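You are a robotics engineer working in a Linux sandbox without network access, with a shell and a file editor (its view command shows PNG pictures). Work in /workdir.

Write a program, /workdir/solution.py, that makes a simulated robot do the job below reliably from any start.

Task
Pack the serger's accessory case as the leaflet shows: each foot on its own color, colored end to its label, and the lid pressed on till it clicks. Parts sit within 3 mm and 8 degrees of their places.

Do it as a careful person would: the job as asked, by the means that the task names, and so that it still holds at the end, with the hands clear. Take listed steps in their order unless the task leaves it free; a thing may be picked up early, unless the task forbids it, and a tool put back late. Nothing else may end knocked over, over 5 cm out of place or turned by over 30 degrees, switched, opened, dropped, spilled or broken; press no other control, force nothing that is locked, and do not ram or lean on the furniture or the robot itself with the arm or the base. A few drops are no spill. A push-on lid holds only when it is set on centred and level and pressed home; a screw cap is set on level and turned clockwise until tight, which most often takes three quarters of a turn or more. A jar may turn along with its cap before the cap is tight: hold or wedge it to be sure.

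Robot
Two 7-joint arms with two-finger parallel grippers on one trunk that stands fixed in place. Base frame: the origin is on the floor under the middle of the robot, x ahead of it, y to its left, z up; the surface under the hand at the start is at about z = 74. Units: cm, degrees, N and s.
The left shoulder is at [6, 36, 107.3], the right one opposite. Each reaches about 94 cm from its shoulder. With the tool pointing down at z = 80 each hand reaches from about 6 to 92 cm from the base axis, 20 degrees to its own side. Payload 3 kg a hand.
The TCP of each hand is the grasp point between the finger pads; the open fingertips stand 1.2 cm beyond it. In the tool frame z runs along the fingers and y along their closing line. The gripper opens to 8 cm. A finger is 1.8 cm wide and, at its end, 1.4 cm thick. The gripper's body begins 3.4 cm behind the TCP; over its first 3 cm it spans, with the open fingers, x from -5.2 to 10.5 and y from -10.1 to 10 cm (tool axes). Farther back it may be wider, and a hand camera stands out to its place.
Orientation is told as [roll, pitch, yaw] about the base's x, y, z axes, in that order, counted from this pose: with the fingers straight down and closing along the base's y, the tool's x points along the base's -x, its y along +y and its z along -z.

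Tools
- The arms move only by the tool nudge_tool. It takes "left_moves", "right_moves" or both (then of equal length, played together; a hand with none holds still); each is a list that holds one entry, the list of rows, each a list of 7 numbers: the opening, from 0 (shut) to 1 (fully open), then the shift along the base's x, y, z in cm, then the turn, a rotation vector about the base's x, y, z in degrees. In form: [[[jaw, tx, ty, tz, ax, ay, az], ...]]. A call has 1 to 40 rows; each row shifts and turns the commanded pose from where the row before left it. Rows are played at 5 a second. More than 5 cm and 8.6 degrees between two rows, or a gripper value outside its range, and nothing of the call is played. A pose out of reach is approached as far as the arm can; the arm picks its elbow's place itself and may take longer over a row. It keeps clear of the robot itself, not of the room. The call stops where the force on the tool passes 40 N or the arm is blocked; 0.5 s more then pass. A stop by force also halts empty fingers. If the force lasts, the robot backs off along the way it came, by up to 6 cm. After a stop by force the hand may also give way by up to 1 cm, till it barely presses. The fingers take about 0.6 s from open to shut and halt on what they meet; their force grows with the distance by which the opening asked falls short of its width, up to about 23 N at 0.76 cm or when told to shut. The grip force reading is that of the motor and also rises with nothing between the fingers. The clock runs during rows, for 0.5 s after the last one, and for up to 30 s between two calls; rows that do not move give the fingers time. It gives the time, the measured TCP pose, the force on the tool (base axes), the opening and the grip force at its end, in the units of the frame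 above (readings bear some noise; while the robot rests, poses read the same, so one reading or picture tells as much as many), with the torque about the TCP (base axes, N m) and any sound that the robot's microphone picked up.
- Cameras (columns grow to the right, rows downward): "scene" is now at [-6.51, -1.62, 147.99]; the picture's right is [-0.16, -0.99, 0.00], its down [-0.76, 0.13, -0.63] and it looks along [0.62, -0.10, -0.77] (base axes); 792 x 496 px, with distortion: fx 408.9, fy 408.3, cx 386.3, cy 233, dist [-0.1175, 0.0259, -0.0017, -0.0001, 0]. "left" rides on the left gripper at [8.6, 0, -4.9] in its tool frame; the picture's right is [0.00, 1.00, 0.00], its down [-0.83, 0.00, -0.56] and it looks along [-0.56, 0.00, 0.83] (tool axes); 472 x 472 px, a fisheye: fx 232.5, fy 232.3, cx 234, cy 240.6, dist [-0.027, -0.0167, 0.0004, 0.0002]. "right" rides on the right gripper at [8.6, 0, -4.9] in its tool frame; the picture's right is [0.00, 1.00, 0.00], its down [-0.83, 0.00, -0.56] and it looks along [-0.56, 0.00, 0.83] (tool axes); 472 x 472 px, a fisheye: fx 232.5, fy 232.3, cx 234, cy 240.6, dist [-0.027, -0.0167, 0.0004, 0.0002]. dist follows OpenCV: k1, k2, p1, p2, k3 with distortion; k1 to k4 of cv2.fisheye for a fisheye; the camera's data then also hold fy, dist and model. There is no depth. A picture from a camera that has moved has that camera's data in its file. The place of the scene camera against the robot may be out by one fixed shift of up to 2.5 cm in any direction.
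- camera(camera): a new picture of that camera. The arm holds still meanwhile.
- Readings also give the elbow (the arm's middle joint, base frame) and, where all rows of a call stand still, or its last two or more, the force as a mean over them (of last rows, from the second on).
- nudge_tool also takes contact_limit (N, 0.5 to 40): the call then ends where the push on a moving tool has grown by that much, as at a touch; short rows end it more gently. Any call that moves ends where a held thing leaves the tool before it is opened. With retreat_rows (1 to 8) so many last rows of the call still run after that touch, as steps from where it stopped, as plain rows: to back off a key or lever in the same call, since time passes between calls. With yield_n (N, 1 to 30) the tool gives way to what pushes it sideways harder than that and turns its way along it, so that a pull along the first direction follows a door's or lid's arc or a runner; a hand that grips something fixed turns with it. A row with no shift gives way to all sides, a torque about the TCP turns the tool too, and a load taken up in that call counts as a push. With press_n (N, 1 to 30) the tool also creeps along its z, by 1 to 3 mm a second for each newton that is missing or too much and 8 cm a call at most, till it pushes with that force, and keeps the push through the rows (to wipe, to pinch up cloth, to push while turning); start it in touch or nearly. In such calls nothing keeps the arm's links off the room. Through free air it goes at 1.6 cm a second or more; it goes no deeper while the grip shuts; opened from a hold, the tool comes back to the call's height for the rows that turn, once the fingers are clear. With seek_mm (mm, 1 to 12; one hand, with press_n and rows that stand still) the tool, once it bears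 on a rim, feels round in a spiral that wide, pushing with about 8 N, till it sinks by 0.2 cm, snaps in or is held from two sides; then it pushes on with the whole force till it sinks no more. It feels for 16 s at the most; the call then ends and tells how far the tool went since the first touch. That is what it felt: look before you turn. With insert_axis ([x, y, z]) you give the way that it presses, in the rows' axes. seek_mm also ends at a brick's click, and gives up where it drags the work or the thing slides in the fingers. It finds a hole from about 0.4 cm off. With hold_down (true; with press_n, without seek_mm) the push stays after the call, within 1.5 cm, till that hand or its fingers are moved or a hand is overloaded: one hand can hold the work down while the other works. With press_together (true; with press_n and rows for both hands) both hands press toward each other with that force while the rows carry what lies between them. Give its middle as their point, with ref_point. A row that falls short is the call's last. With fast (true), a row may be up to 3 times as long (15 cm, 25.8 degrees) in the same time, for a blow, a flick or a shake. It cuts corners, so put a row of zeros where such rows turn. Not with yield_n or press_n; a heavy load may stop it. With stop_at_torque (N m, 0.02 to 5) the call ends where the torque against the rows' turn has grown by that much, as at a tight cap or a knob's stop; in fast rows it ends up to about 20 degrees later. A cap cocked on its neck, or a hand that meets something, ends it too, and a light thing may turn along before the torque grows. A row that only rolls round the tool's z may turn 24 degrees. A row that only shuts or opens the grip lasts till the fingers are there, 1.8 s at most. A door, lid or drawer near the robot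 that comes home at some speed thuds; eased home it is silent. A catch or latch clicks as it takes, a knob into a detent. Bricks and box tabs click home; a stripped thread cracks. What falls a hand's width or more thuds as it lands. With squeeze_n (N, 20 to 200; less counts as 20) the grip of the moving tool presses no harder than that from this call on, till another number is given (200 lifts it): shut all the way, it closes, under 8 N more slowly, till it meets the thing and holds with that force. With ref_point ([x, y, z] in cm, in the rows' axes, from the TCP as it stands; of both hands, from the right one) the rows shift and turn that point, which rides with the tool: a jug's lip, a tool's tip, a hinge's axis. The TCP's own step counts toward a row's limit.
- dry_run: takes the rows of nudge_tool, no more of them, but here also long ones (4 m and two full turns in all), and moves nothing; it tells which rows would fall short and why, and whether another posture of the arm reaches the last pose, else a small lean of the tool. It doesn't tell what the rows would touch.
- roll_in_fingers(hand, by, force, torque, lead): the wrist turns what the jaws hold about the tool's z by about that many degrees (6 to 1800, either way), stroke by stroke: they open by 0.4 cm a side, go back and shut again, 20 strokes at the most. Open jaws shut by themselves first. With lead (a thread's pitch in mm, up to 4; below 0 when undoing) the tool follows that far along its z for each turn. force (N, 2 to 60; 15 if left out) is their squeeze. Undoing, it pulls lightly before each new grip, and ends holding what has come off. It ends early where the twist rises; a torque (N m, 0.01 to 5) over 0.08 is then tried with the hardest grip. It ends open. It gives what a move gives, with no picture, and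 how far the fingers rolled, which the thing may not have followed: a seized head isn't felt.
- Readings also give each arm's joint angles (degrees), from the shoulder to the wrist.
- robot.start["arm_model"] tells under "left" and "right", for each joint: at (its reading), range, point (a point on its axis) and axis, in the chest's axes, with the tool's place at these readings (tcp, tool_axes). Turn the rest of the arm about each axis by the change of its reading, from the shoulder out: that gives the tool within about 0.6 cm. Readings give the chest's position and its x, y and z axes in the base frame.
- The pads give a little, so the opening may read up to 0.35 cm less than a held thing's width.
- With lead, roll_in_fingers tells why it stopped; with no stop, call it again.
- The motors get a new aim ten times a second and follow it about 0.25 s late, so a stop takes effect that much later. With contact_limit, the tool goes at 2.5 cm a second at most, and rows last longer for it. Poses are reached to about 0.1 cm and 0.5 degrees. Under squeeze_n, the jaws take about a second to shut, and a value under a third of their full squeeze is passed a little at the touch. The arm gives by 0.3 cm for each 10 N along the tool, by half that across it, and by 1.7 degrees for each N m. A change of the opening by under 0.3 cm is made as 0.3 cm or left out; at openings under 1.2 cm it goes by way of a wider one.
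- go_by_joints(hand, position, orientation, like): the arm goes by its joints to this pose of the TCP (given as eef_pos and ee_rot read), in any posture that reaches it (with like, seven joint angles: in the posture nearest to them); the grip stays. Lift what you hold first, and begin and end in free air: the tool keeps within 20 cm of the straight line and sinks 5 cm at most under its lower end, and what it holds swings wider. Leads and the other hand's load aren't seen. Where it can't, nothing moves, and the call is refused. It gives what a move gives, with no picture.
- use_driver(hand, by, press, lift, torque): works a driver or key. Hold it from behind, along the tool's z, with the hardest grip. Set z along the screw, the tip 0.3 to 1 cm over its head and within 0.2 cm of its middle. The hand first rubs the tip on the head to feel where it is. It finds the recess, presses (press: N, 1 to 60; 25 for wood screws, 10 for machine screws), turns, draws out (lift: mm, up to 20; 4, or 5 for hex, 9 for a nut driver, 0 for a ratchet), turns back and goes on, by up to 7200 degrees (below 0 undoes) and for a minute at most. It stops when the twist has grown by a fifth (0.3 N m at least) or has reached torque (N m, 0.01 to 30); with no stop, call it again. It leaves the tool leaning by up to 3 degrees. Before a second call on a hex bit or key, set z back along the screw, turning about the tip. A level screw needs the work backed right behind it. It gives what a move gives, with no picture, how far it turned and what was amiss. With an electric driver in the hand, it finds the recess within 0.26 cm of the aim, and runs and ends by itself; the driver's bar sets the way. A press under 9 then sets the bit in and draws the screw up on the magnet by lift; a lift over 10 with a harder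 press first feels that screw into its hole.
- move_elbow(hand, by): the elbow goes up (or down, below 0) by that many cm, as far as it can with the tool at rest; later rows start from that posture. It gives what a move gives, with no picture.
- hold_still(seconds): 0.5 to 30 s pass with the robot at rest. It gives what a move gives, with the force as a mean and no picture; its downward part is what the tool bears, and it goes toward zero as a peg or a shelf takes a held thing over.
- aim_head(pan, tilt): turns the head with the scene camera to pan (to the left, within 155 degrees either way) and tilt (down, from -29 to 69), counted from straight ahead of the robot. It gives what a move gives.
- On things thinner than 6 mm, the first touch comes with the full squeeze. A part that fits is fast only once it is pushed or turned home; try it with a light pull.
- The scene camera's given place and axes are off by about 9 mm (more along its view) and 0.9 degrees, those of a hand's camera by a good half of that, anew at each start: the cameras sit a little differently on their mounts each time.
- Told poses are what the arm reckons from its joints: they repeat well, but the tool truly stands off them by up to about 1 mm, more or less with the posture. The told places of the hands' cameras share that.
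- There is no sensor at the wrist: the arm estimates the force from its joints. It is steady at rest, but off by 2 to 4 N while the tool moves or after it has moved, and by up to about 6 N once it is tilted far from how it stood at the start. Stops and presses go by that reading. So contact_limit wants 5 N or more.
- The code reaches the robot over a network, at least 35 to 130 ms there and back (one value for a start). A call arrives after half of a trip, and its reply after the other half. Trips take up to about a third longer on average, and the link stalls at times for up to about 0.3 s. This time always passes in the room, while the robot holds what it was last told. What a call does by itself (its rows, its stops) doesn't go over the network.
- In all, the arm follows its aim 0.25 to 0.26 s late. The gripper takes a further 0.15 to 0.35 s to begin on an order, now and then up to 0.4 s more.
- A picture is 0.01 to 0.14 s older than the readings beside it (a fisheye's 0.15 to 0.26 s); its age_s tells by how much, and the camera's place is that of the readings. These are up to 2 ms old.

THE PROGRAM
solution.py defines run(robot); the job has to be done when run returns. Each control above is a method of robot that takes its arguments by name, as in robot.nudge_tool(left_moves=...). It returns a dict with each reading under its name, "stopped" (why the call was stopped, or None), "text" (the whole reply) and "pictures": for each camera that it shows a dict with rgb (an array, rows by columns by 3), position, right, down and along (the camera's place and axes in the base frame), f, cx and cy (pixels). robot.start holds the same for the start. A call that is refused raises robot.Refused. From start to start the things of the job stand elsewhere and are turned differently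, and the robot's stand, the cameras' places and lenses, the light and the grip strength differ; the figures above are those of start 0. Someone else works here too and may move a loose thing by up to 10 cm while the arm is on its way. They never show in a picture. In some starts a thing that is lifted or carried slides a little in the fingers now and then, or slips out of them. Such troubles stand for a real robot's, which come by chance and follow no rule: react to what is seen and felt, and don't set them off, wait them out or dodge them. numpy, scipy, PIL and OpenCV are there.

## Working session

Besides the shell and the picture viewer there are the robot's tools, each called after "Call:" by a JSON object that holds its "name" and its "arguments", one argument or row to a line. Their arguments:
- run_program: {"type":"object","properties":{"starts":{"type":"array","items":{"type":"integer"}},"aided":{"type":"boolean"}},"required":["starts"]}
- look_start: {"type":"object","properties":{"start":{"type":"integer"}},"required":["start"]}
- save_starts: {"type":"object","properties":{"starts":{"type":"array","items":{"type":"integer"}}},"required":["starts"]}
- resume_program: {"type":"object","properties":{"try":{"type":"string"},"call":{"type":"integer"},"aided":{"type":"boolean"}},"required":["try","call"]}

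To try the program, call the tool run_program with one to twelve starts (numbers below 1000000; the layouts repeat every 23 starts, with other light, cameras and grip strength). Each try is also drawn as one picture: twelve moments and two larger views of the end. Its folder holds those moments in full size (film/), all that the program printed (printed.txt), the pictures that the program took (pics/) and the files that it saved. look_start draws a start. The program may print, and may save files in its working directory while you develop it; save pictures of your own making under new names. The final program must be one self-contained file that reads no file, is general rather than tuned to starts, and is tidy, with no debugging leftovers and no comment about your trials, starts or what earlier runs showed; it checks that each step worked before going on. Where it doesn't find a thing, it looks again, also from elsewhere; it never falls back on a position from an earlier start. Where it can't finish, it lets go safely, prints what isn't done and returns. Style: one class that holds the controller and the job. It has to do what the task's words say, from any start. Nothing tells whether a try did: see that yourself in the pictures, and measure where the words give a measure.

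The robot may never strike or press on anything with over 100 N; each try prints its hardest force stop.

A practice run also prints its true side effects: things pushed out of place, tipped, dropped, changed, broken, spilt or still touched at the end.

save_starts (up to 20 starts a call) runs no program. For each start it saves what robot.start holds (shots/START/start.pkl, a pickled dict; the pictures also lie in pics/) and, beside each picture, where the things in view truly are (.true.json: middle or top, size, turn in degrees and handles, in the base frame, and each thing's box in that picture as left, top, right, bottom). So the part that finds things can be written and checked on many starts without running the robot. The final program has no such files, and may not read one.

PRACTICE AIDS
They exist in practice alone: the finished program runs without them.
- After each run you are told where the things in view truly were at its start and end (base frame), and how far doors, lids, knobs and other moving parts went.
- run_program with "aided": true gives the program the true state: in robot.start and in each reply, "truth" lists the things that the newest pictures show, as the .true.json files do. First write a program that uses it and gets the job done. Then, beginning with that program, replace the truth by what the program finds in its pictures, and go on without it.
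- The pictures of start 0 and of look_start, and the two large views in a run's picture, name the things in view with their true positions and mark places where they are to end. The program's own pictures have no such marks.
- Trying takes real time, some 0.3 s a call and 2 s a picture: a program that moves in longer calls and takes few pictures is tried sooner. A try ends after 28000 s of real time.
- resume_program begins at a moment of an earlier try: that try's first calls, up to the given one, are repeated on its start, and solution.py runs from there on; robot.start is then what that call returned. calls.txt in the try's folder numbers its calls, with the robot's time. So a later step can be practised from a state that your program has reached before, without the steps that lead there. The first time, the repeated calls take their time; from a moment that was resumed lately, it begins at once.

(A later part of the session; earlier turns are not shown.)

Call:
{"name": "run_program", "arguments": {
  "starts": [1,2,4,6,8,9,12,16,20,22],
  "aided": true
}}

```text
start 1: the program ran to its end; ended at 188 s after 144 calls; force stops 0; side effects: none; picture: runs/009_start1/film.png
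truly, at the start (base frame, cm): accessory case middle [61.2, -10.7, 75.9], turned 101.0 degrees; blind hem foot middle [36.7, 13.2, 74.7], turned -46.0 degrees; elastic foot middle [78.6, 30.5, 75.2], turned -43.0 degrees; piping foot middle [82.6, 8.2, 74.9], turned -154.0 degrees; beading foot middle [62.9, 21.2, 75.7], turned 53.0 degrees; ruffle foot middle [50.1, 6.2, 75.4], turned 56.0 degrees; cording foot middle [56.4, 6.0, 75.7], turned -105.0 degrees; oil bottle middle [65.4, 14.4, 75.7], turned -8.0 degrees; needle case middle [75.5, 1.1, 75.6], turned -95.0 degrees; thimble middle [75.4, 19.2, 76.0], turned 93.0 degrees; looper brush middle [77.9, -10.8, 75.6], turned -95.0 degrees; needle inserter middle [80.0, 19.7, 75.6], turned -67.0 degrees; accessory case lid middle [66.2, -35.5, 77.7], turned 0.0 degrees; accessory board middle [66.0, -9.0, 74.4], turned -90.0 degrees; accessory case leaflet middle [93.9, -18.5, 87.3], turned -92.0 degrees
truly, at the end (base frame, cm): accessory case middle [61.2, -10.7, 75.9], turned 101.0 degrees; blind hem foot middle [36.7, 13.2, 74.7], turned -46.0 degrees; elastic foot middle [78.6, 30.5, 75.2], turned -43.0 degrees; piping foot middle [82.6, 8.2, 74.9], turned -154.0 degrees; beading foot middle [62.9, 21.2, 75.7], turned 53.0 degrees; ruffle foot middle [50.1, 6.2, 75.4], turned 56.0 degrees; cording foot middle [56.4, 6.0, 75.7], turned -105.0 degrees; oil bottle middle [65.4, 14.4, 75.7], turned -8.0 degrees; needle case middle [75.5, 1.1, 75.6], turned -95.0 degrees; thimble middle [75.4, 19.2, 76.0], turned 93.0 degrees; looper brush middle [77.9, -10.8, 75.6], turned -95.0 degrees; needle inserter middle [80.0, 19.7, 75.6], turned -67.0 degrees; accessory case lid middle [66.2, -35.5, 77.7], turned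 0.0 degrees; teal t-shirt middle [64.7, -62.1, 76.8], its own corners (two of the hem, then the upper outer ends) [[58.4, -60.3, 74.2], [61.3, -69.0, 74.2], [64.3, -71.7, 74.1], [60.3, -53.8, 74.1]], the middle of its top edge [74.7, -64.2, 74.2], 20% lying open

start 2: the program ran to its end; ended at 168 s after 135 calls; force stops 0; side effects: none; picture: runs/009_start2/film.png
truly, at the start (base frame, cm): accessory case middle [60.9, 5.1, 75.9], turned -91.0 degrees; blind hem foot middle [52.1, 33.1, 75.6], turned 88.0 degrees; elastic foot middle [66.4, 51.4, 74.7], turned 131.0 degrees; piping foot middle [73.9, 35.2, 75.6], turned 120.0 degrees; beading foot middle [52.7, 39.8, 75.7], turned -12.0 degrees; ruffle foot middle [61.3, 37.1, 75.7], turned 68.0 degrees; cording foot middle [48.3, 49.6, 74.8], turned -73.0 degrees; oil bottle middle [31.6, 27.1, 74.8], turned -160.0 degrees; needle case middle [75.8, 11.1, 75.6], turned -33.0 degrees; thimble middle [61.5, 32.9, 76.0], turned 89.0 degrees; looper brush middle [80.6, -5.3, 75.6], turned -86.0 degrees; needle inserter middle [82.0, 30.2, 75.5], turned -77.0 degrees; accessory case lid middle [60.5, -22.0, 77.7], turned -35.0 degrees; accessory board middle [66.1, 5.0, 74.4], turned -91.0 degrees; accessory case leaflet middle [94.2, 3.5, 87.3], turned -88.0 degrees; teal t-shirt middle [64.7, -47.1, 76.8], its own corners (two of the hem, then the upper outer ends) [[58.4, -45.3, 74.2], [61.3, -54.0, 74.2], [64.3, -56.7, 74.1], [60.3, -38.9, 74.1]], the middle of its top edge [74.7, -49.2, 74.2], 20% lying open
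truly, at the end (base frame, cm): accessory case middle [60.9, 5.1, 75.9], turned -91.0 degrees; blind hem foot middle [52.1, 33.1, 75.6], turned 88.0 degrees; elastic foot middle [66.4, 51.4, 74.7], turned 131.0 degrees; piping foot middle [73.9, 35.2, 75.6], turned 120.0 degrees; beading foot middle [52.7, 39.8, 75.7], turned -12.0 degrees; ruffle foot middle [61.3, 37.1, 75.7], turned 68.0 degrees; cording foot middle [48.3, 49.6, 74.8], turned -73.0 degrees; oil bottle middle [31.6, 27.1, 74.8], turned -160.0 degrees; needle case middle [75.8, 11.1, 75.6], turned -33.0 degrees; thimble middle [61.5, 32.9, 76.0], turned 89.0 degrees; looper brush middle [80.6, -5.3, 75.6], turned -86.0 degrees; needle inserter middle [82.0, 30.2, 75.5], turned -77.0 degrees; accessory case lid middle [60.5, -22.0, 77.7], turned -35.0 degrees; teal t-shirt middle [64.7, -47.1, 76.8], its own corners (two of the hem, then the upper outer ends) [[58.4, -45.3, 74.2], [61.3, -54.0, 74.2], [64.3, -56.7, 74.1], [60.3, -38.9, 74.1]], the middle of its top edge [74.7, -49.2, 74.2], 20% lying open

start 4: the program ran to its end; ended at 174 s after 135 calls; force stops 0; side effects: none; picture: runs/009_start4/film.png
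truly, at the start (base frame, cm): accessory case middle [70.9, -9.7, 75.9], turned -91.0 degrees; blind hem foot middle [85.1, 23.8, 75.6], turned -48.0 degrees; elastic foot middle [83.1, 32.5, 74.7], turned 156.0 degrees; piping foot middle [60.3, 28.4, 75.2], turned -159.0 degrees; beading foot middle [92.7, 24.2, 75.3], turned -112.0 degrees; ruffle foot middle [82.4, 14.5, 75.7], turned -152.0 degrees; cording foot middle [74.0, 16.2, 75.7], turned -32.0 degrees; oil bottle middle [58.8, 19.8, 75.2], turned -96.0 degrees; needle case middle [85.7, 0.2, 75.6], turned -96.0 degrees; thimble middle [61.7, 36.2, 75.1], turned 86.0 degrees; looper brush middle [83.9, -19.1, 75.6], turned 83.0 degrees; needle inserter middle [89.5, 12.5, 75.6], turned -131.0 degrees; accessory case lid middle [75.9, -38.7, 77.7], turned 25.0 degrees; accessory board middle [76.1, -9.7, 74.4], turned -91.0 degrees
truly, at the end (base frame, cm): accessory case middle [70.9, -9.7, 75.9], turned -91.0 degrees; blind hem foot middle [85.1, 23.8, 75.6], turned -48.0 degrees; elastic foot middle [83.1, 32.5, 74.7], turned 156.0 degrees; piping foot middle [60.3, 28.4, 75.2], turned -159.0 degrees; beading foot middle [92.7, 24.2, 75.3], turned -112.0 degrees; ruffle foot middle [82.4, 14.5, 75.7], turned -152.0 degrees; cording foot middle [74.0, 16.2, 75.7], turned -32.0 degrees; oil bottle middle [58.8, 19.8, 75.2], turned -96.0 degrees; needle case middle [85.7, 0.2, 75.6], turned -96.0 degrees; thimble middle [61.7, 36.2, 75.1], turned 86.0 degrees; looper brush middle [83.9, -19.1, 75.6], turned 83.0 degrees; needle inserter middle [89.5, 12.5, 75.6], turned -131.0 degrees; accessory case lid middle [75.9, -38.7, 77.7], turned 25.0 degrees

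start 6: the program ran to its end; ended at 166 s after 135 calls; force stops 0; side effects: none; picture: runs/009_start6/film.png
truly, at the start (base frame, cm): accessory case middle [60.8, -2.8, 75.9], turned -3.0 degrees; blind hem foot middle [45.2, 9.7, 74.7], turned -26.0 degrees; elastic foot middle [65.9, 27.0, 75.6], turned -161.0 degrees; piping foot middle [80.4, 16.7, 75.6], turned 162.0 degrees; beading foot middle [68.4, 34.1, 75.7], turned 126.0 degrees; ruffle foot middle [45.2, 30.8, 74.8], turned 93.0 degrees; cording foot middle [56.3, 17.8, 75.7], turned -62.0 degrees; oil bottle middle [38.4, 30.3, 74.8], turned 101.0 degrees; needle case middle [69.7, 10.6, 75.6], turned 83.0 degrees; thimble middle [66.1, 44.5, 75.1], turned -42.0 degrees; looper brush middle [78.2, -1.2, 75.6], turned -69.0 degrees; needle inserter middle [87.8, 24.3, 74.7], turned 47.0 degrees; accessory case lid middle [74.4, -25.6, 77.7], turned -92.0 degrees; accessory board middle [66.2, 1.0, 74.4], turned -90.0 degrees; teal t-shirt middle [64.7, -52.1, 76.8], its own corners (two of the hem, then the upper outer ends) [[58.4, -50.3, 74.2], [61.3, -59.0, 74.2], [64.3, -61.7, 74.1], [60.3, -43.8, 74.1]], the middle of its top edge [74.7, -54.2, 74.2], 20% lying open
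truly, at the end (base frame, cm): accessory case middle [60.8, -2.8, 75.9], turned -3.0 degrees; blind hem foot middle [45.2, 9.7, 74.7], turned -26.0 degrees; elastic foot middle [65.9, 27.0, 75.6], turned -161.0 degrees; piping foot middle [80.4, 16.7, 75.6], turned 162.0 degrees; beading foot middle [68.4, 34.1, 75.7], turned 126.0 degrees; ruffle foot middle [45.2, 30.8, 74.8], turned 93.0 degrees; cording foot middle [56.3, 17.8, 75.7], turned -62.0 degrees; oil bottle middle [38.4, 30.3, 74.8], turned 101.0 degrees; needle case middle [69.7, 10.6, 75.6], turned 83.0 degrees; thimble middle [66.1, 44.5, 75.1], turned -42.0 degrees; looper brush middle [78.2, -1.2, 75.6], turned -69.0 degrees; needle inserter middle [87.8, 24.3, 74.7], turned 47.0 degrees; accessory case lid middle [74.4, -25.6, 77.7], turned -92.0 degrees; teal t-shirt middle [64.7, -52.1, 76.8], its own corners (two of the hem, then the upper outer ends) [[58.4, -50.3, 74.2], [61.3, -59.0, 74.2], [64.3, -61.7, 74.1], [60.3, -43.8, 74.1]], the middle of its top edge [74.7, -54.2, 74.2], 20% lying open

start 8: the program ran to its end; ended at 174 s after 135 calls; force stops 0; side effects: none; picture: runs/009_start8/film.png
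truly, at the start (base frame, cm): accessory case middle [61.2, 1.1, 75.9], turned -88.0 degrees; blind hem foot middle [61.5, 39.9, 75.3], turned 56.0 degrees; elastic foot middle [41.7, 9.3, 74.7], turned 128.0 degrees; piping foot middle [58.9, 31.5, 75.6], turned 138.0 degrees; beading foot middle [51.3, 40.1, 75.3], turned 27.0 degrees; ruffle foot middle [48.5, 32.4, 74.9], turned 9.0 degrees; cording foot middle [71.9, 30.9, 75.7], turned 87.0 degrees; oil bottle middle [72.3, 40.1, 75.6], turned -150.0 degrees; needle case middle [74.0, 7.8, 75.6], turned -45.0 degrees; thimble middle [72.8, -8.0, 76.0], turned 125.0 degrees; looper brush middle [78.5, 23.2, 75.6], turned -130.0 degrees; needle inserter middle [81.7, 35.5, 75.3], turned -137.0 degrees; accessory case lid middle [60.1, -26.4, 77.7], turned 80.0 degrees; accessory board middle [66.4, 1.3, 74.4], turned -88.0 degrees; accessory case leaflet middle [94.3, -3.3, 87.3], turned -89.0 degrees
truly, at the end (base frame, cm): accessory case middle [61.2, 1.1, 75.9], turned -88.0 degrees; blind hem foot middle [61.5, 39.9, 75.3], turned 56.0 degrees; elastic foot middle [41.7, 9.3, 74.7], turned 128.0 degrees; piping foot middle [58.9, 31.5, 75.6], turned 138.0 degrees; beading foot middle [51.3, 40.1, 75.3], turned 27.0 degrees; ruffle foot middle [48.5, 32.4, 74.9], turned 9.0 degrees; cording foot middle [71.9, 30.9, 75.7], turned 87.0 degrees; oil bottle middle [72.3, 40.1, 75.6], turned -150.0 degrees; needle case middle [74.0, 7.8, 75.6], turned -45.0 degrees; thimble middle [72.8, -8.0, 76.0], turned 125.0 degrees; looper brush middle [78.5, 23.2, 75.6], turned -130.0 degrees; needle inserter middle [81.7, 35.5, 75.3], turned -137.0 degrees; accessory case lid middle [60.1, -26.4, 77.7], turned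 80.0 degrees; teal t-shirt middle [64.7, -52.1, 76.8], its own corners (two of the hem, then the upper outer ends) [[58.4, -50.3, 74.2], [61.3, -59.0, 74.2], [64.3, -61.7, 74.1], [60.3, -43.8, 74.1]], the middle of its top edge [74.7, -54.2, 74.2], 20% lying open

start 9: the program ran to its end; ended at 165 s after 135 calls; force stops 0; side effects: none; picture: runs/009_start9/film.png
truly, at the start (base frame, cm): accessory case middle [61.0, -4.0, 75.9], turned -90.0 degrees; blind hem foot middle [56.6, 17.6, 75.6], turned -152.0 degrees; elastic foot middle [53.0, 40.3, 74.7], turned -156.0 degrees; piping foot middle [62.1, 29.0, 75.6], turned 55.0 degrees; beading foot middle [77.1, 29.8, 75.7], turned 84.0 degrees; ruffle foot middle [37.8, 25.9, 74.8], turned 61.0 degrees; cording foot middle [90.7, 15.3, 74.8], turned -119.0 degrees; oil bottle middle [71.9, 15.5, 75.7], turned -12.0 degrees; needle case middle [71.6, -3.9, 75.6], turned 97.0 degrees; thimble middle [83.4, 16.0, 74.8], turned -88.0 degrees; looper brush middle [46.8, 6.3, 74.7], turned 51.0 degrees; needle inserter middle [79.3, -9.9, 75.6], turned -147.0 degrees; accessory case lid middle [66.2, -30.5, 77.7], turned 0.0 degrees; accessory board middle [66.2, -4.0, 74.4], turned -90.0 degrees
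truly, at the end (base frame, cm): accessory case middle [61.0, -4.0, 75.9], turned -90.0 degrees; blind hem foot middle [56.6, 17.6, 75.6], turned -152.0 degrees; elastic foot middle [53.0, 40.3, 74.7], turned -156.0 degrees; piping foot middle [62.1, 29.0, 75.6], turned 55.0 degrees; beading foot middle [77.1, 29.8, 75.7], turned 84.0 degrees; ruffle foot middle [37.8, 25.9, 74.8], turned 61.0 degrees; cording foot middle [90.7, 15.3, 74.8], turned -119.0 degrees; oil bottle middle [71.9, 15.5, 75.7], turned -12.0 degrees; needle case middle [71.6, -3.9, 75.6], turned 97.0 degrees; thimble middle [83.4, 16.0, 74.8], turned -88.0 degrees; looper brush middle [46.8, 6.3, 74.7], turned 51.0 degrees; needle inserter middle [79.3, -9.9, 75.6], turned -147.0 degrees; accessory case lid middle [66.2, -30.5, 77.7], turned 0.0 degrees; teal t-shirt middle [64.7, -57.1, 76.8], its own corners (two of the hem, then the upper outer ends) [[58.4, -55.3, 74.2], [61.3, -64.0, 74.2], [64.3, -66.7, 74.1], [60.3, -48.9, 74.1]], the middle of its top edge [74.7, -59.2, 74.2], 20% lying open

start 12: the program ran to its end; ended at 171 s after 135 calls; force stops 0; side effects: none; picture: runs/009_start12/film.png
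truly, at the start (base frame, cm): accessory case middle [70.3, 3.6, 75.9], turned 88.0 degrees; blind hem foot middle [61.7, 44.2, 74.7], turned -10.0 degrees; elastic foot middle [62.7, 21.4, 75.6], turned 124.0 degrees; piping foot middle [86.0, 38.0, 75.6], turned -13.0 degrees; beading foot middle [58.2, 30.7, 74.8], turned 98.0 degrees; ruffle foot middle [92.9, 35.9, 75.3], turned 46.0 degrees; cording foot middle [71.4, 44.6, 74.8], turned -62.0 degrees; oil bottle middle [73.5, 33.5, 75.7], turned 134.0 degrees; needle case middle [86.6, 10.0, 75.6], turned 27.0 degrees; thimble middle [57.5, 6.7, 75.1], turned -175.0 degrees; looper brush middle [93.1, 22.2, 74.7], turned 82.0 degrees; needle inserter middle [81.9, 31.7, 75.6], turned 87.0 degrees; accessory case lid middle [79.3, -27.9, 77.7], turned 81.0 degrees; accessory board middle [76.2, 1.0, 74.4], turned -90.0 degrees
truly, at the end (base frame, cm): accessory case middle [70.3, 3.6, 75.9], turned 88.0 degrees; blind hem foot middle [61.7, 44.2, 74.7], turned -10.0 degrees; elastic foot middle [62.7, 21.4, 75.6], turned 124.0 degrees; piping foot middle [86.0, 38.0, 75.6], turned -13.0 degrees; beading foot middle [58.2, 30.7, 74.8], turned 98.0 degrees; ruffle foot middle [92.9, 35.9, 75.3], turned 46.0 degrees; cording foot middle [71.4, 44.6, 74.8], turned -62.0 degrees; oil bottle middle [73.5, 33.5, 75.7], turned 134.0 degrees; needle case middle [86.6, 10.0, 75.6], turned 27.0 degrees; thimble middle [57.5, 6.7, 75.1], turned -175.0 degrees; looper brush middle [93.1, 22.2, 74.7], turned 82.0 degrees; needle inserter middle [81.9, 31.7, 75.6], turned 87.0 degrees; accessory case lid middle [79.3, -27.9, 77.7], turned 81.0 degrees

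start 16: the program ran to its end; ended at 166 s after 135 calls; force stops 0; side effects: none; picture: runs/009_start16/film.png
truly, at the start (base frame, cm): accessory case middle [61.6, -9.1, 75.9], turned -80.0 degrees; blind hem foot middle [82.5, 10.9, 75.2], turned -69.0 degrees; elastic foot middle [56.1, 27.2, 75.6], turned 27.0 degrees; piping foot middle [82.5, 17.9, 75.2], turned 154.0 degrees; beading foot middle [47.9, 30.5, 74.8], turned 29.0 degrees; ruffle foot middle [41.9, 22.9, 74.8], turned -63.0 degrees; cording foot middle [70.2, 16.4, 75.7], turned -96.0 degrees; oil bottle middle [71.6, 29.6, 75.2], turned 177.0 degrees; needle case middle [75.6, 0.4, 75.6], turned -95.0 degrees; thimble middle [62.2, 15.0, 76.0], turned 137.0 degrees; looper brush middle [78.7, -11.7, 75.6], turned -92.0 degrees; needle inserter middle [65.8, 22.6, 75.6], turned -130.0 degrees; accessory case lid middle [66.2, -36.2, 77.7], turned 0.0 degrees; accessory board middle [66.1, -9.7, 74.4], turned -90.0 degrees
truly, at the end (base frame, cm): accessory case middle [61.6, -9.1, 75.9], turned -80.0 degrees; blind hem foot middle [82.5, 10.9, 75.2], turned -69.0 degrees; elastic foot middle [56.1, 27.2, 75.6], turned 27.0 degrees; piping foot middle [82.5, 17.9, 75.2], turned 154.0 degrees; beading foot middle [47.9, 30.5, 74.8], turned 29.0 degrees; ruffle foot middle [41.9, 22.9, 74.8], turned -63.0 degrees; cording foot middle [70.2, 16.4, 75.7], turned -96.0 degrees; oil bottle middle [71.6, 29.6, 75.2], turned 177.0 degrees; needle case middle [75.6, 0.4, 75.6], turned -95.0 degrees; thimble middle [62.2, 15.0, 76.0], turned 137.0 degrees; looper brush middle [78.7, -11.7, 75.6], turned -92.0 degrees; needle inserter middle [65.8, 22.6, 75.6],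 turned -130.0 degrees; accessory case lid middle [66.2, -36.2, 77.7], turned 0.0 degrees; teal t-shirt middle [64.7, -62.1, 76.8], its own corners (two of the hem, then the upper outer ends) [[58.4, -60.3, 74.2], [61.3, -69.0, 74.2], [64.3, -71.7, 74.1], [60.3, -53.9, 74.1]], the middle of its top edge [74.7, -64.2, 74.2], 20% lying open

start 20: the program ran to its end; ended at 167 s after 135 calls; force stops 0; side effects: none; picture: runs/009_start20/film.png
truly, at the start (base frame, cm): accessory case middle [61.0, 6.0, 75.9], turned -90.0 degrees; blind hem foot middle [71.0, -0.2, 75.6], turned -2.0 degrees; elastic foot middle [63.5, 44.9, 75.3], turned 53.0 degrees; piping foot middle [52.2, 30.2, 75.6], turned -160.0 degrees; beading foot middle [79.9, 46.2, 74.8], turned -71.0 degrees; ruffle foot middle [80.0, 22.5, 75.7], turned 26.0 degrees; cording foot middle [39.7, 11.9, 74.8], turned 149.0 degrees; oil bottle middle [88.4, 23.2, 74.8], turned 38.0 degrees; needle case middle [73.1, 11.6, 75.6], turned -92.0 degrees; thimble middle [80.3, 9.6, 76.0], turned -22.0 degrees; looper brush middle [76.9, -17.4, 75.6], turned 93.0 degrees; needle inserter middle [83.9, 39.8, 75.2], turned 17.0 degrees; accessory case lid middle [62.1, -22.1, 77.7], turned 83.0 degrees; accessory board middle [66.2, 6.0, 74.4], turned -90.0 degrees; teal t-shirt middle [64.7, -47.1, 76.8], its own corners (two of the hem, then the upper outer ends) [[58.4, -45.3, 74.2], [61.3, -54.0, 74.2], [64.3, -56.7, 74.1], [60.3, -38.8, 74.1]], the middle of its top edge [74.7, -49.2, 74.2], 20% lying open; accessory case leaflet middle [94.5, -3.1, 87.3], turned -91.0 degrees
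truly, at the end (base frame, cm): accessory case middle [61.0, 6.0, 75.9], turned -90.0 degrees; blind hem foot middle [71.0, -0.2, 75.6], turned -2.0 degrees; elastic foot middle [63.5, 44.9, 75.3], turned 53.0 degrees; piping foot middle [52.2, 30.2, 75.6], turned -160.0 degrees; beading foot middle [79.9, 46.2, 74.8], turned -71.0 degrees; ruffle foot middle [80.0, 22.5, 75.7], turned 26.0 degrees; cording foot middle [39.7, 11.9, 74.8], turned 149.0 degrees; oil bottle middle [88.4, 23.2, 74.8], turned 38.0 degrees; needle case middle [73.1, 11.6, 75.6], turned -92.0 degrees; thimble middle [80.3, 9.6, 76.0], turned -22.0 degrees; looper brush middle [76.9, -17.4, 75.6], turned 93.0 degrees; needle inserter middle [83.9, 39.8, 75.2], turned 17.0 degrees; accessory case lid middle [62.1, -22.1, 77.7], turned 83.0 degrees; teal t-shirt middle [64.7, -47.1, 76.8], its own corners (two of the hem, then the upper outer ends) [[58.4, -45.3, 74.2], [61.3, -54.0, 74.2], [64.3, -56.7, 74.1], [60.3, -38.8, 74.1]], the middle of its top edge [74.7, -49.2, 74.2], 20% lying open

start 22: the program ran to its end; ended at 164 s after 135 calls; force stops 0; side effects: none; picture: runs/009_start22/film.png
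truly, at the start (base frame, cm): accessory case middle [61.0, 6.0, 75.9], turned -90.0 degrees; blind hem foot middle [87.9, 28.7, 74.7], turned 135.0 degrees; elastic foot middle [44.7, 10.4, 74.7], turned -156.0 degrees; piping foot middle [67.2, 39.9, 75.6], turned -78.0 degrees; beading foot middle [49.9, 38.7, 75.3], turned -74.0 degrees; ruffle foot middle [76.1, 38.5, 75.7], turned 173.0 degrees; cording foot middle [79.8, 29.7, 75.7], turned -20.0 degrees; oil bottle middle [45.1, 32.7, 74.8], turned -161.0 degrees; needle case middle [75.7, 16.0, 75.6], turned -95.0 degrees; thimble middle [79.7, 0.6, 76.0], turned -41.0 degrees; looper brush middle [78.2, -7.2, 75.6], turned 51.0 degrees; needle inserter middle [62.4, 45.8, 75.2], turned 34.0 degrees; accessory case lid middle [52.1, -21.9, 77.5], turned 88.0 degrees; accessory board middle [66.2, 6.0, 74.4], turned -90.0 degrees
truly, at the end (base frame, cm): accessory case middle [61.0, 6.0, 75.9], turned -90.0 degrees; blind hem foot middle [87.9, 28.7, 74.7], turned 135.0 degrees; elastic foot middle [44.7, 10.4, 74.7], turned -156.0 degrees; piping foot middle [67.2, 39.9, 75.6], turned -78.0 degrees; beading foot middle [49.9, 38.7, 75.3], turned -74.0 degrees; ruffle foot middle [76.1, 38.5, 75.7], turned 173.0 degrees; cording foot middle [79.8, 29.7, 75.7], turned -20.0 degrees; oil bottle middle [45.1, 32.7, 74.8], turned -161.0 degrees; needle case middle [75.7, 16.0, 75.6], turned -95.0 degrees; thimble middle [79.7, 0.6, 76.0], turned -41.0 degrees; looper brush middle [78.2, -7.2, 75.6], turned 51.0 degrees; needle inserter middle [62.4, 45.8, 75.2], turned 34.0 degrees; accessory case lid middle [52.1, -21.9, 77.5], turned 88.0 degrees; teal t-shirt middle [64.7, -47.1, 76.8], its own corners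 (two of the hem, then the upper outer ends) [[58.4, -45.3, 74.2], [61.3, -54.0, 74.2], [64.3, -56.7, 74.1], [60.3, -38.9, 74.1]], the middle of its top edge [74.7, -49.2, 74.2], 20% lying open
```

```bash
cd /workdir; ls; ls dev tmp runs | head -120; cat dev/cam.py; cat dev/core0.py
```

```text
dev
pics
runs
shots
solution.py
start0
tmp
dev:
ba.py
cam.py
core0.py
explore_head.py
v1.py
v2.py
v3.py
v4.py
v5.py

runs:
002_start1
004_start0
005_start0
006_start0
006_start13
006_start4
006_start7
006_start9
007_start0
008_start0
009_start1
009_start12
009_start16
009_start2
009_start20
009_start22
009_start4
009_start6
009_start8
009_start9

tmp:
a.png
b.png
c.png
deltas.pkl
tab.py
tab2.py
import numpy as np, cv2, pickle
from scipy.spatial.transform import Rotation as Rot
R0=np.diag([-1.,1,-1])
def rpy(r): return Rot.from_euler('xyz',r,degrees=True).as_matrix()@R0
class Cam:
    def __init__(s,p,delta=np.zeros(6)):
        s.p=p; s.rgb=p['rgb']
        R=np.array([p['right'],p['down'],p['along']],float).T
        u,_,vt=np.linalg.svd(R); s.Rg=u@vt; s.tg=np.array(p['position'],float)
        s.f=np.array([p['f'],p['fy']]); s.c=np.array([p['cx'],p['cy']]); s.k=np.array(p['dist']); s.set(delta)
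    def set(s,d):
        s.t=s.tg+s.Rg@d[:3]; s.R=s.Rg@Rot.from_rotvec(d[3:6]).as_matrix(); return s
    def proj(s,P):
        q=(np.asarray(P)-s.t)@s.R; r=np.hypot(q[...,0],q[...,1])+1e-12
        if s.p['model']=='fisheye':
            th=np.arctan2(r,q[...,2]); t2=th*th; k=s.k
            d=th*(1+t2*(k[0]+t2*(k[1]+t2*(k[2]+t2*k[3]))))
            return q[...,:2]*(d/r)[...,None]*s.f+s.c
        x=q[...,0]/q[...,2]; y=q[...,1]/q[...,2]; r2=x*x+y*y; k=s.k
        g=1+r2*(k[0]+r2*(k[1]+r2*k[4]))
        return np.stack([x*g+2*k[2]*x*y+k[3]*(r2+2*x*x),y*g+k[2]*(r2+2*y*y)+2*k[3]*x*y],-1)*s.f+s.c
    def ray(s,uv):
        m=(np.asarray(uv,float)-s.c)/s.f; d=np.hypot(m[...,0],m[...,1])+1e-12; th=d.copy(); k=s.k
        for _ in range(8):
            t2=th*th; th=d/(1+t2*(k[0]+t2*(k[1]+t2*(k[2]+t2*k[3]))))
        q=np.concatenate([m*(np.sin(th)/d)[...,None],np.cos(th)[...,None]],-1)
        return q@s.R.T
    def ortho(s,o,ex,ey,w,h,res):
        a=(np.arange(int(w*res))+.5)/res-w/2; b=h/2-(np.arange(int(h*res))+.5)/res
        P=np.array(o)+a[None,:,None]*np.array(ex)+b[:,None,None]*np.array(ey)
        uv=s.proj(P).astype(np.float32)
        return cv2.remap(s.rgb,uv[...,0],uv[...,1],cv2.INTER_CUBIC)
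    def zoom(s,P,half,size,up=(0,0,1)):
        z=np.array(P)-s.t; z/=np.linalg.norm(z); x=np.cross(z,up); x/=np.linalg.norm(x); y=np.cross(x,z)
        return s.ortho(P,x,y,2*half,2*half,size/(2*half)+1e-9)
def load(run): return pickle.load(open(f'/workdir/runs/{run}/log.pkl','rb'))
def save(n,im): cv2.imwrite('/workdir/tmp/'+n,np.ascontiguousarray(im[:,:,::-1]))
def grid(ims,n):
    ims=list(ims)
    while len(ims)%n: ims.append(np.zeros_like(ims[0]))
    return np.vstack([np.hstack(ims[i:i+n]) for i in range(0,len(ims),n)])
from types import SimpleNamespace as Record
import cv2
import numpy as np
from scipy.spatial import ConvexHull
from scipy.spatial.transform import Rotation

UP = np.array([0.0, 0.0, 1.0])

def unit(v):
    v = np.asarray(v, float)
    return v / (np.linalg.norm(v, axis=-1, keepdims=True) + 1e-12)
def turn(vector):
    return Rotation.from_rotvec(vector, degrees=True).as_matrix()
def frame(axes=np.eye(3), origin=(0, 0, 0)):
    pose = np.eye(4); pose[:3, :3], pose[:3, 3] = axes, origin
    return pose
def carry(pose, points):
    return np.asarray(points) @ pose[:3, :3].T + pose[:3, 3]
inverse = np.linalg.inv
def box(material, xs, ys, zs):
    xs, ys, zs = [(-s, s) if np.isscalar(s) else s for s in (xs, ys, zs)]
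    ring = [(xs[0], ys[0]), (xs[1], ys[0]), (xs[1], ys[1]), (xs[0], ys[1])]
    return material, np.array([[(x, y, z) for x, y in ring] for z in zs], float)
def cone(material, start, end, radii, sides=14):
    across = np.linalg.svd([np.subtract(end, start)])[2][1:]
    angles = np.arange(sides) * 2 * np.pi / sides
    ring = np.c_[np.cos(angles), np.sin(angles)] @ across
    return material, np.array([start + ring * radii[0], end + ring * radii[1]])
def shape(*solids, spacing=0.25):
    planes, points, tangents = [], [], []
    for _, rings in solids:
        planes.append(np.unique(ConvexHull(rings.reshape(-1, 3)).equations.round(5) + 0.0, axis=0))
        starts = np.vstack([*rings, rings[0]])
        ends = np.vstack([*np.roll(rings, 1, axis=1), rings[1]])
        for a, b in zip(starts, ends):
            count = int(round(np.linalg.norm(b - a) / spacing))
            points += [a + (b - a) * (i + 0.5) / count for i in range(count)]
            tangents += [unit(b - a)] * count
    counts = [len(p) for p in planes]
    corners = np.vstack([rings.reshape(-1, 3) for _, rings in solids])
    return Record(planes=np.vstack(planes), first=np.cumsum([0] + counts[:-1]), owner=np.repeat(range(len(solids)), counts),
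                  materials=np.array([m for m, _ in solids]), points=np.array(points), tangents=np.array(tangents), corners=corners)
def cast(model, pose, eye, rays):
    local = inverse(pose)
    normals = model.planes[:, :3]
    slope = (normals @ local[:3, :3] @ rays.T)
    reach = -(normals @ carry(local, eye) + model.planes[:, 3])[:, None] / np.where(slope == 0, 1e-9, slope)
    entering = np.where(slope < 0, reach, -np.inf)
    enter = np.maximum.reduceat(entering, model.first)
    leave = np.minimum.reduceat(np.where(slope >= 0, reach, np.inf), model.first)
    enter[(enter > leave) | (enter < 0)] = np.inf
    solid = enter.argmin(0)
    depth = enter.min(0)
    face = np.where(model.owner[:, None] == solid, entering, -np.inf).argmax(0)
    return depth, solid, normals[face] @ pose[:3, :3].T

def foot(colour, top, ornament):
    solids = [box('steel', .9, 2.2, (0, .22)), box(colour, .88, (-2.12, -.38), (.22, top))]
    for side in ((-.88, -.6), (.6, .88)):
        solids += [box(colour, side, (-.38, .78), (.22, 1.0)), box('steel', side, (.78, 2.05), (.22, 1.3))]
    solids += {'wheel': [cone('steel', (0, -1.3, top), (0, -1.3, top + .2), (.48, .48), 10)],
               'roller': [box('steel', .7, (-1.55, -1.0), (top, top + .15))],
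               'wires': [box('steel', s, (-2, -.5), (top, top + .1)) for s in ((-.35, -.23), (.23, .35))]}[ornament]
    return shape(*solids)
M = {'blind hem foot': foot('red', 1.2, 'wheel'), 'elastic foot': foot('blue', 1.2, 'roller'), 'piping foot': foot('yellow', 1.3, 'wires'),
     'beading foot': foot('green', 1.3, 'wheel'), 'ruffle foot': foot('purple', 1.4, 'roller'), 'cording foot': foot('orange', 1.4, 'wires'),
     'oil bottle': shape(box('cream', (-3.3, 1.15), 1.2, (0, 1.7)), box('white', (-2.6, .47), .82, (1.69, 1.71)),
                         cone('red', (1.15, 0, .85), (1.9, 0, .85), (.52, .52)), cone('red', (1.9, 0, .85), (3.1, 0, .85), (.33, .17))),
     'needle inserter': shape(box('black', (-3.4, 2.15), .6, (0, 1.2)), box('black', (2.15, 3.3), 1.18, (0, 1.4))),
     'looper brush': shape(box('white', (-4.8, 2.1), .6, (0, 1.2)), box('steel', (2.1, 3.08), .86, (0, 1.4)), box('black', (3.08, 4.5), .8, (.1, 1.3))),
     'needle case': shape(box('pink', 2.88, .8, (0, 1.5))),
     'thimble': shape(cone('brass', (0, 0, 0), (0, 0, .25), (.95, .95)), cone('brass', (0, 0, .25), (0, 0, 1.75), (.88, .72)),
                      cone('brass', (0, 0, 1.75), (0, 0, 2.05), (.72, .5)), cone('brass', (0, 0, 2.05), (0, 0, 2.2), (.5, .15))),
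     'accessory case lid': shape(box('wood', 3, .8, (3.6, 5.6)))}
def truth_pose(t): return frame(turn([0, 0, t['yaw']]), [*t['centre'][:2], t['foot_top_z'][0]])
def all_rays(c):
    v,u=np.mgrid[:c.rgb.shape[0],:c.rgb.shape[1]]; return np.stack([u,v],-1)
def render(c,model,pose):
    uv=c.proj(carry(pose,model.corners)); lo=np.maximum(uv.min(0).astype(int)-3,0); hi=np.minimum(uv.max(0).astype(int)+4,c.rgb.shape[1::-1])
    out=np.full(c.rgb.shape[:2],-1)
    if (hi<=lo).any(): return out
    v,u=np.mgrid[lo[1]:hi[1],lo[0]:hi[0]]; d,s,n=cast(model,pose,c.t,c.ray(np.stack([u,v],-1).reshape(-1,2)))
    out[lo[1]:hi[1],lo[0]:hi[0]]=np.where(np.isfinite(d),s,-1).reshape(v.shape); return out
```

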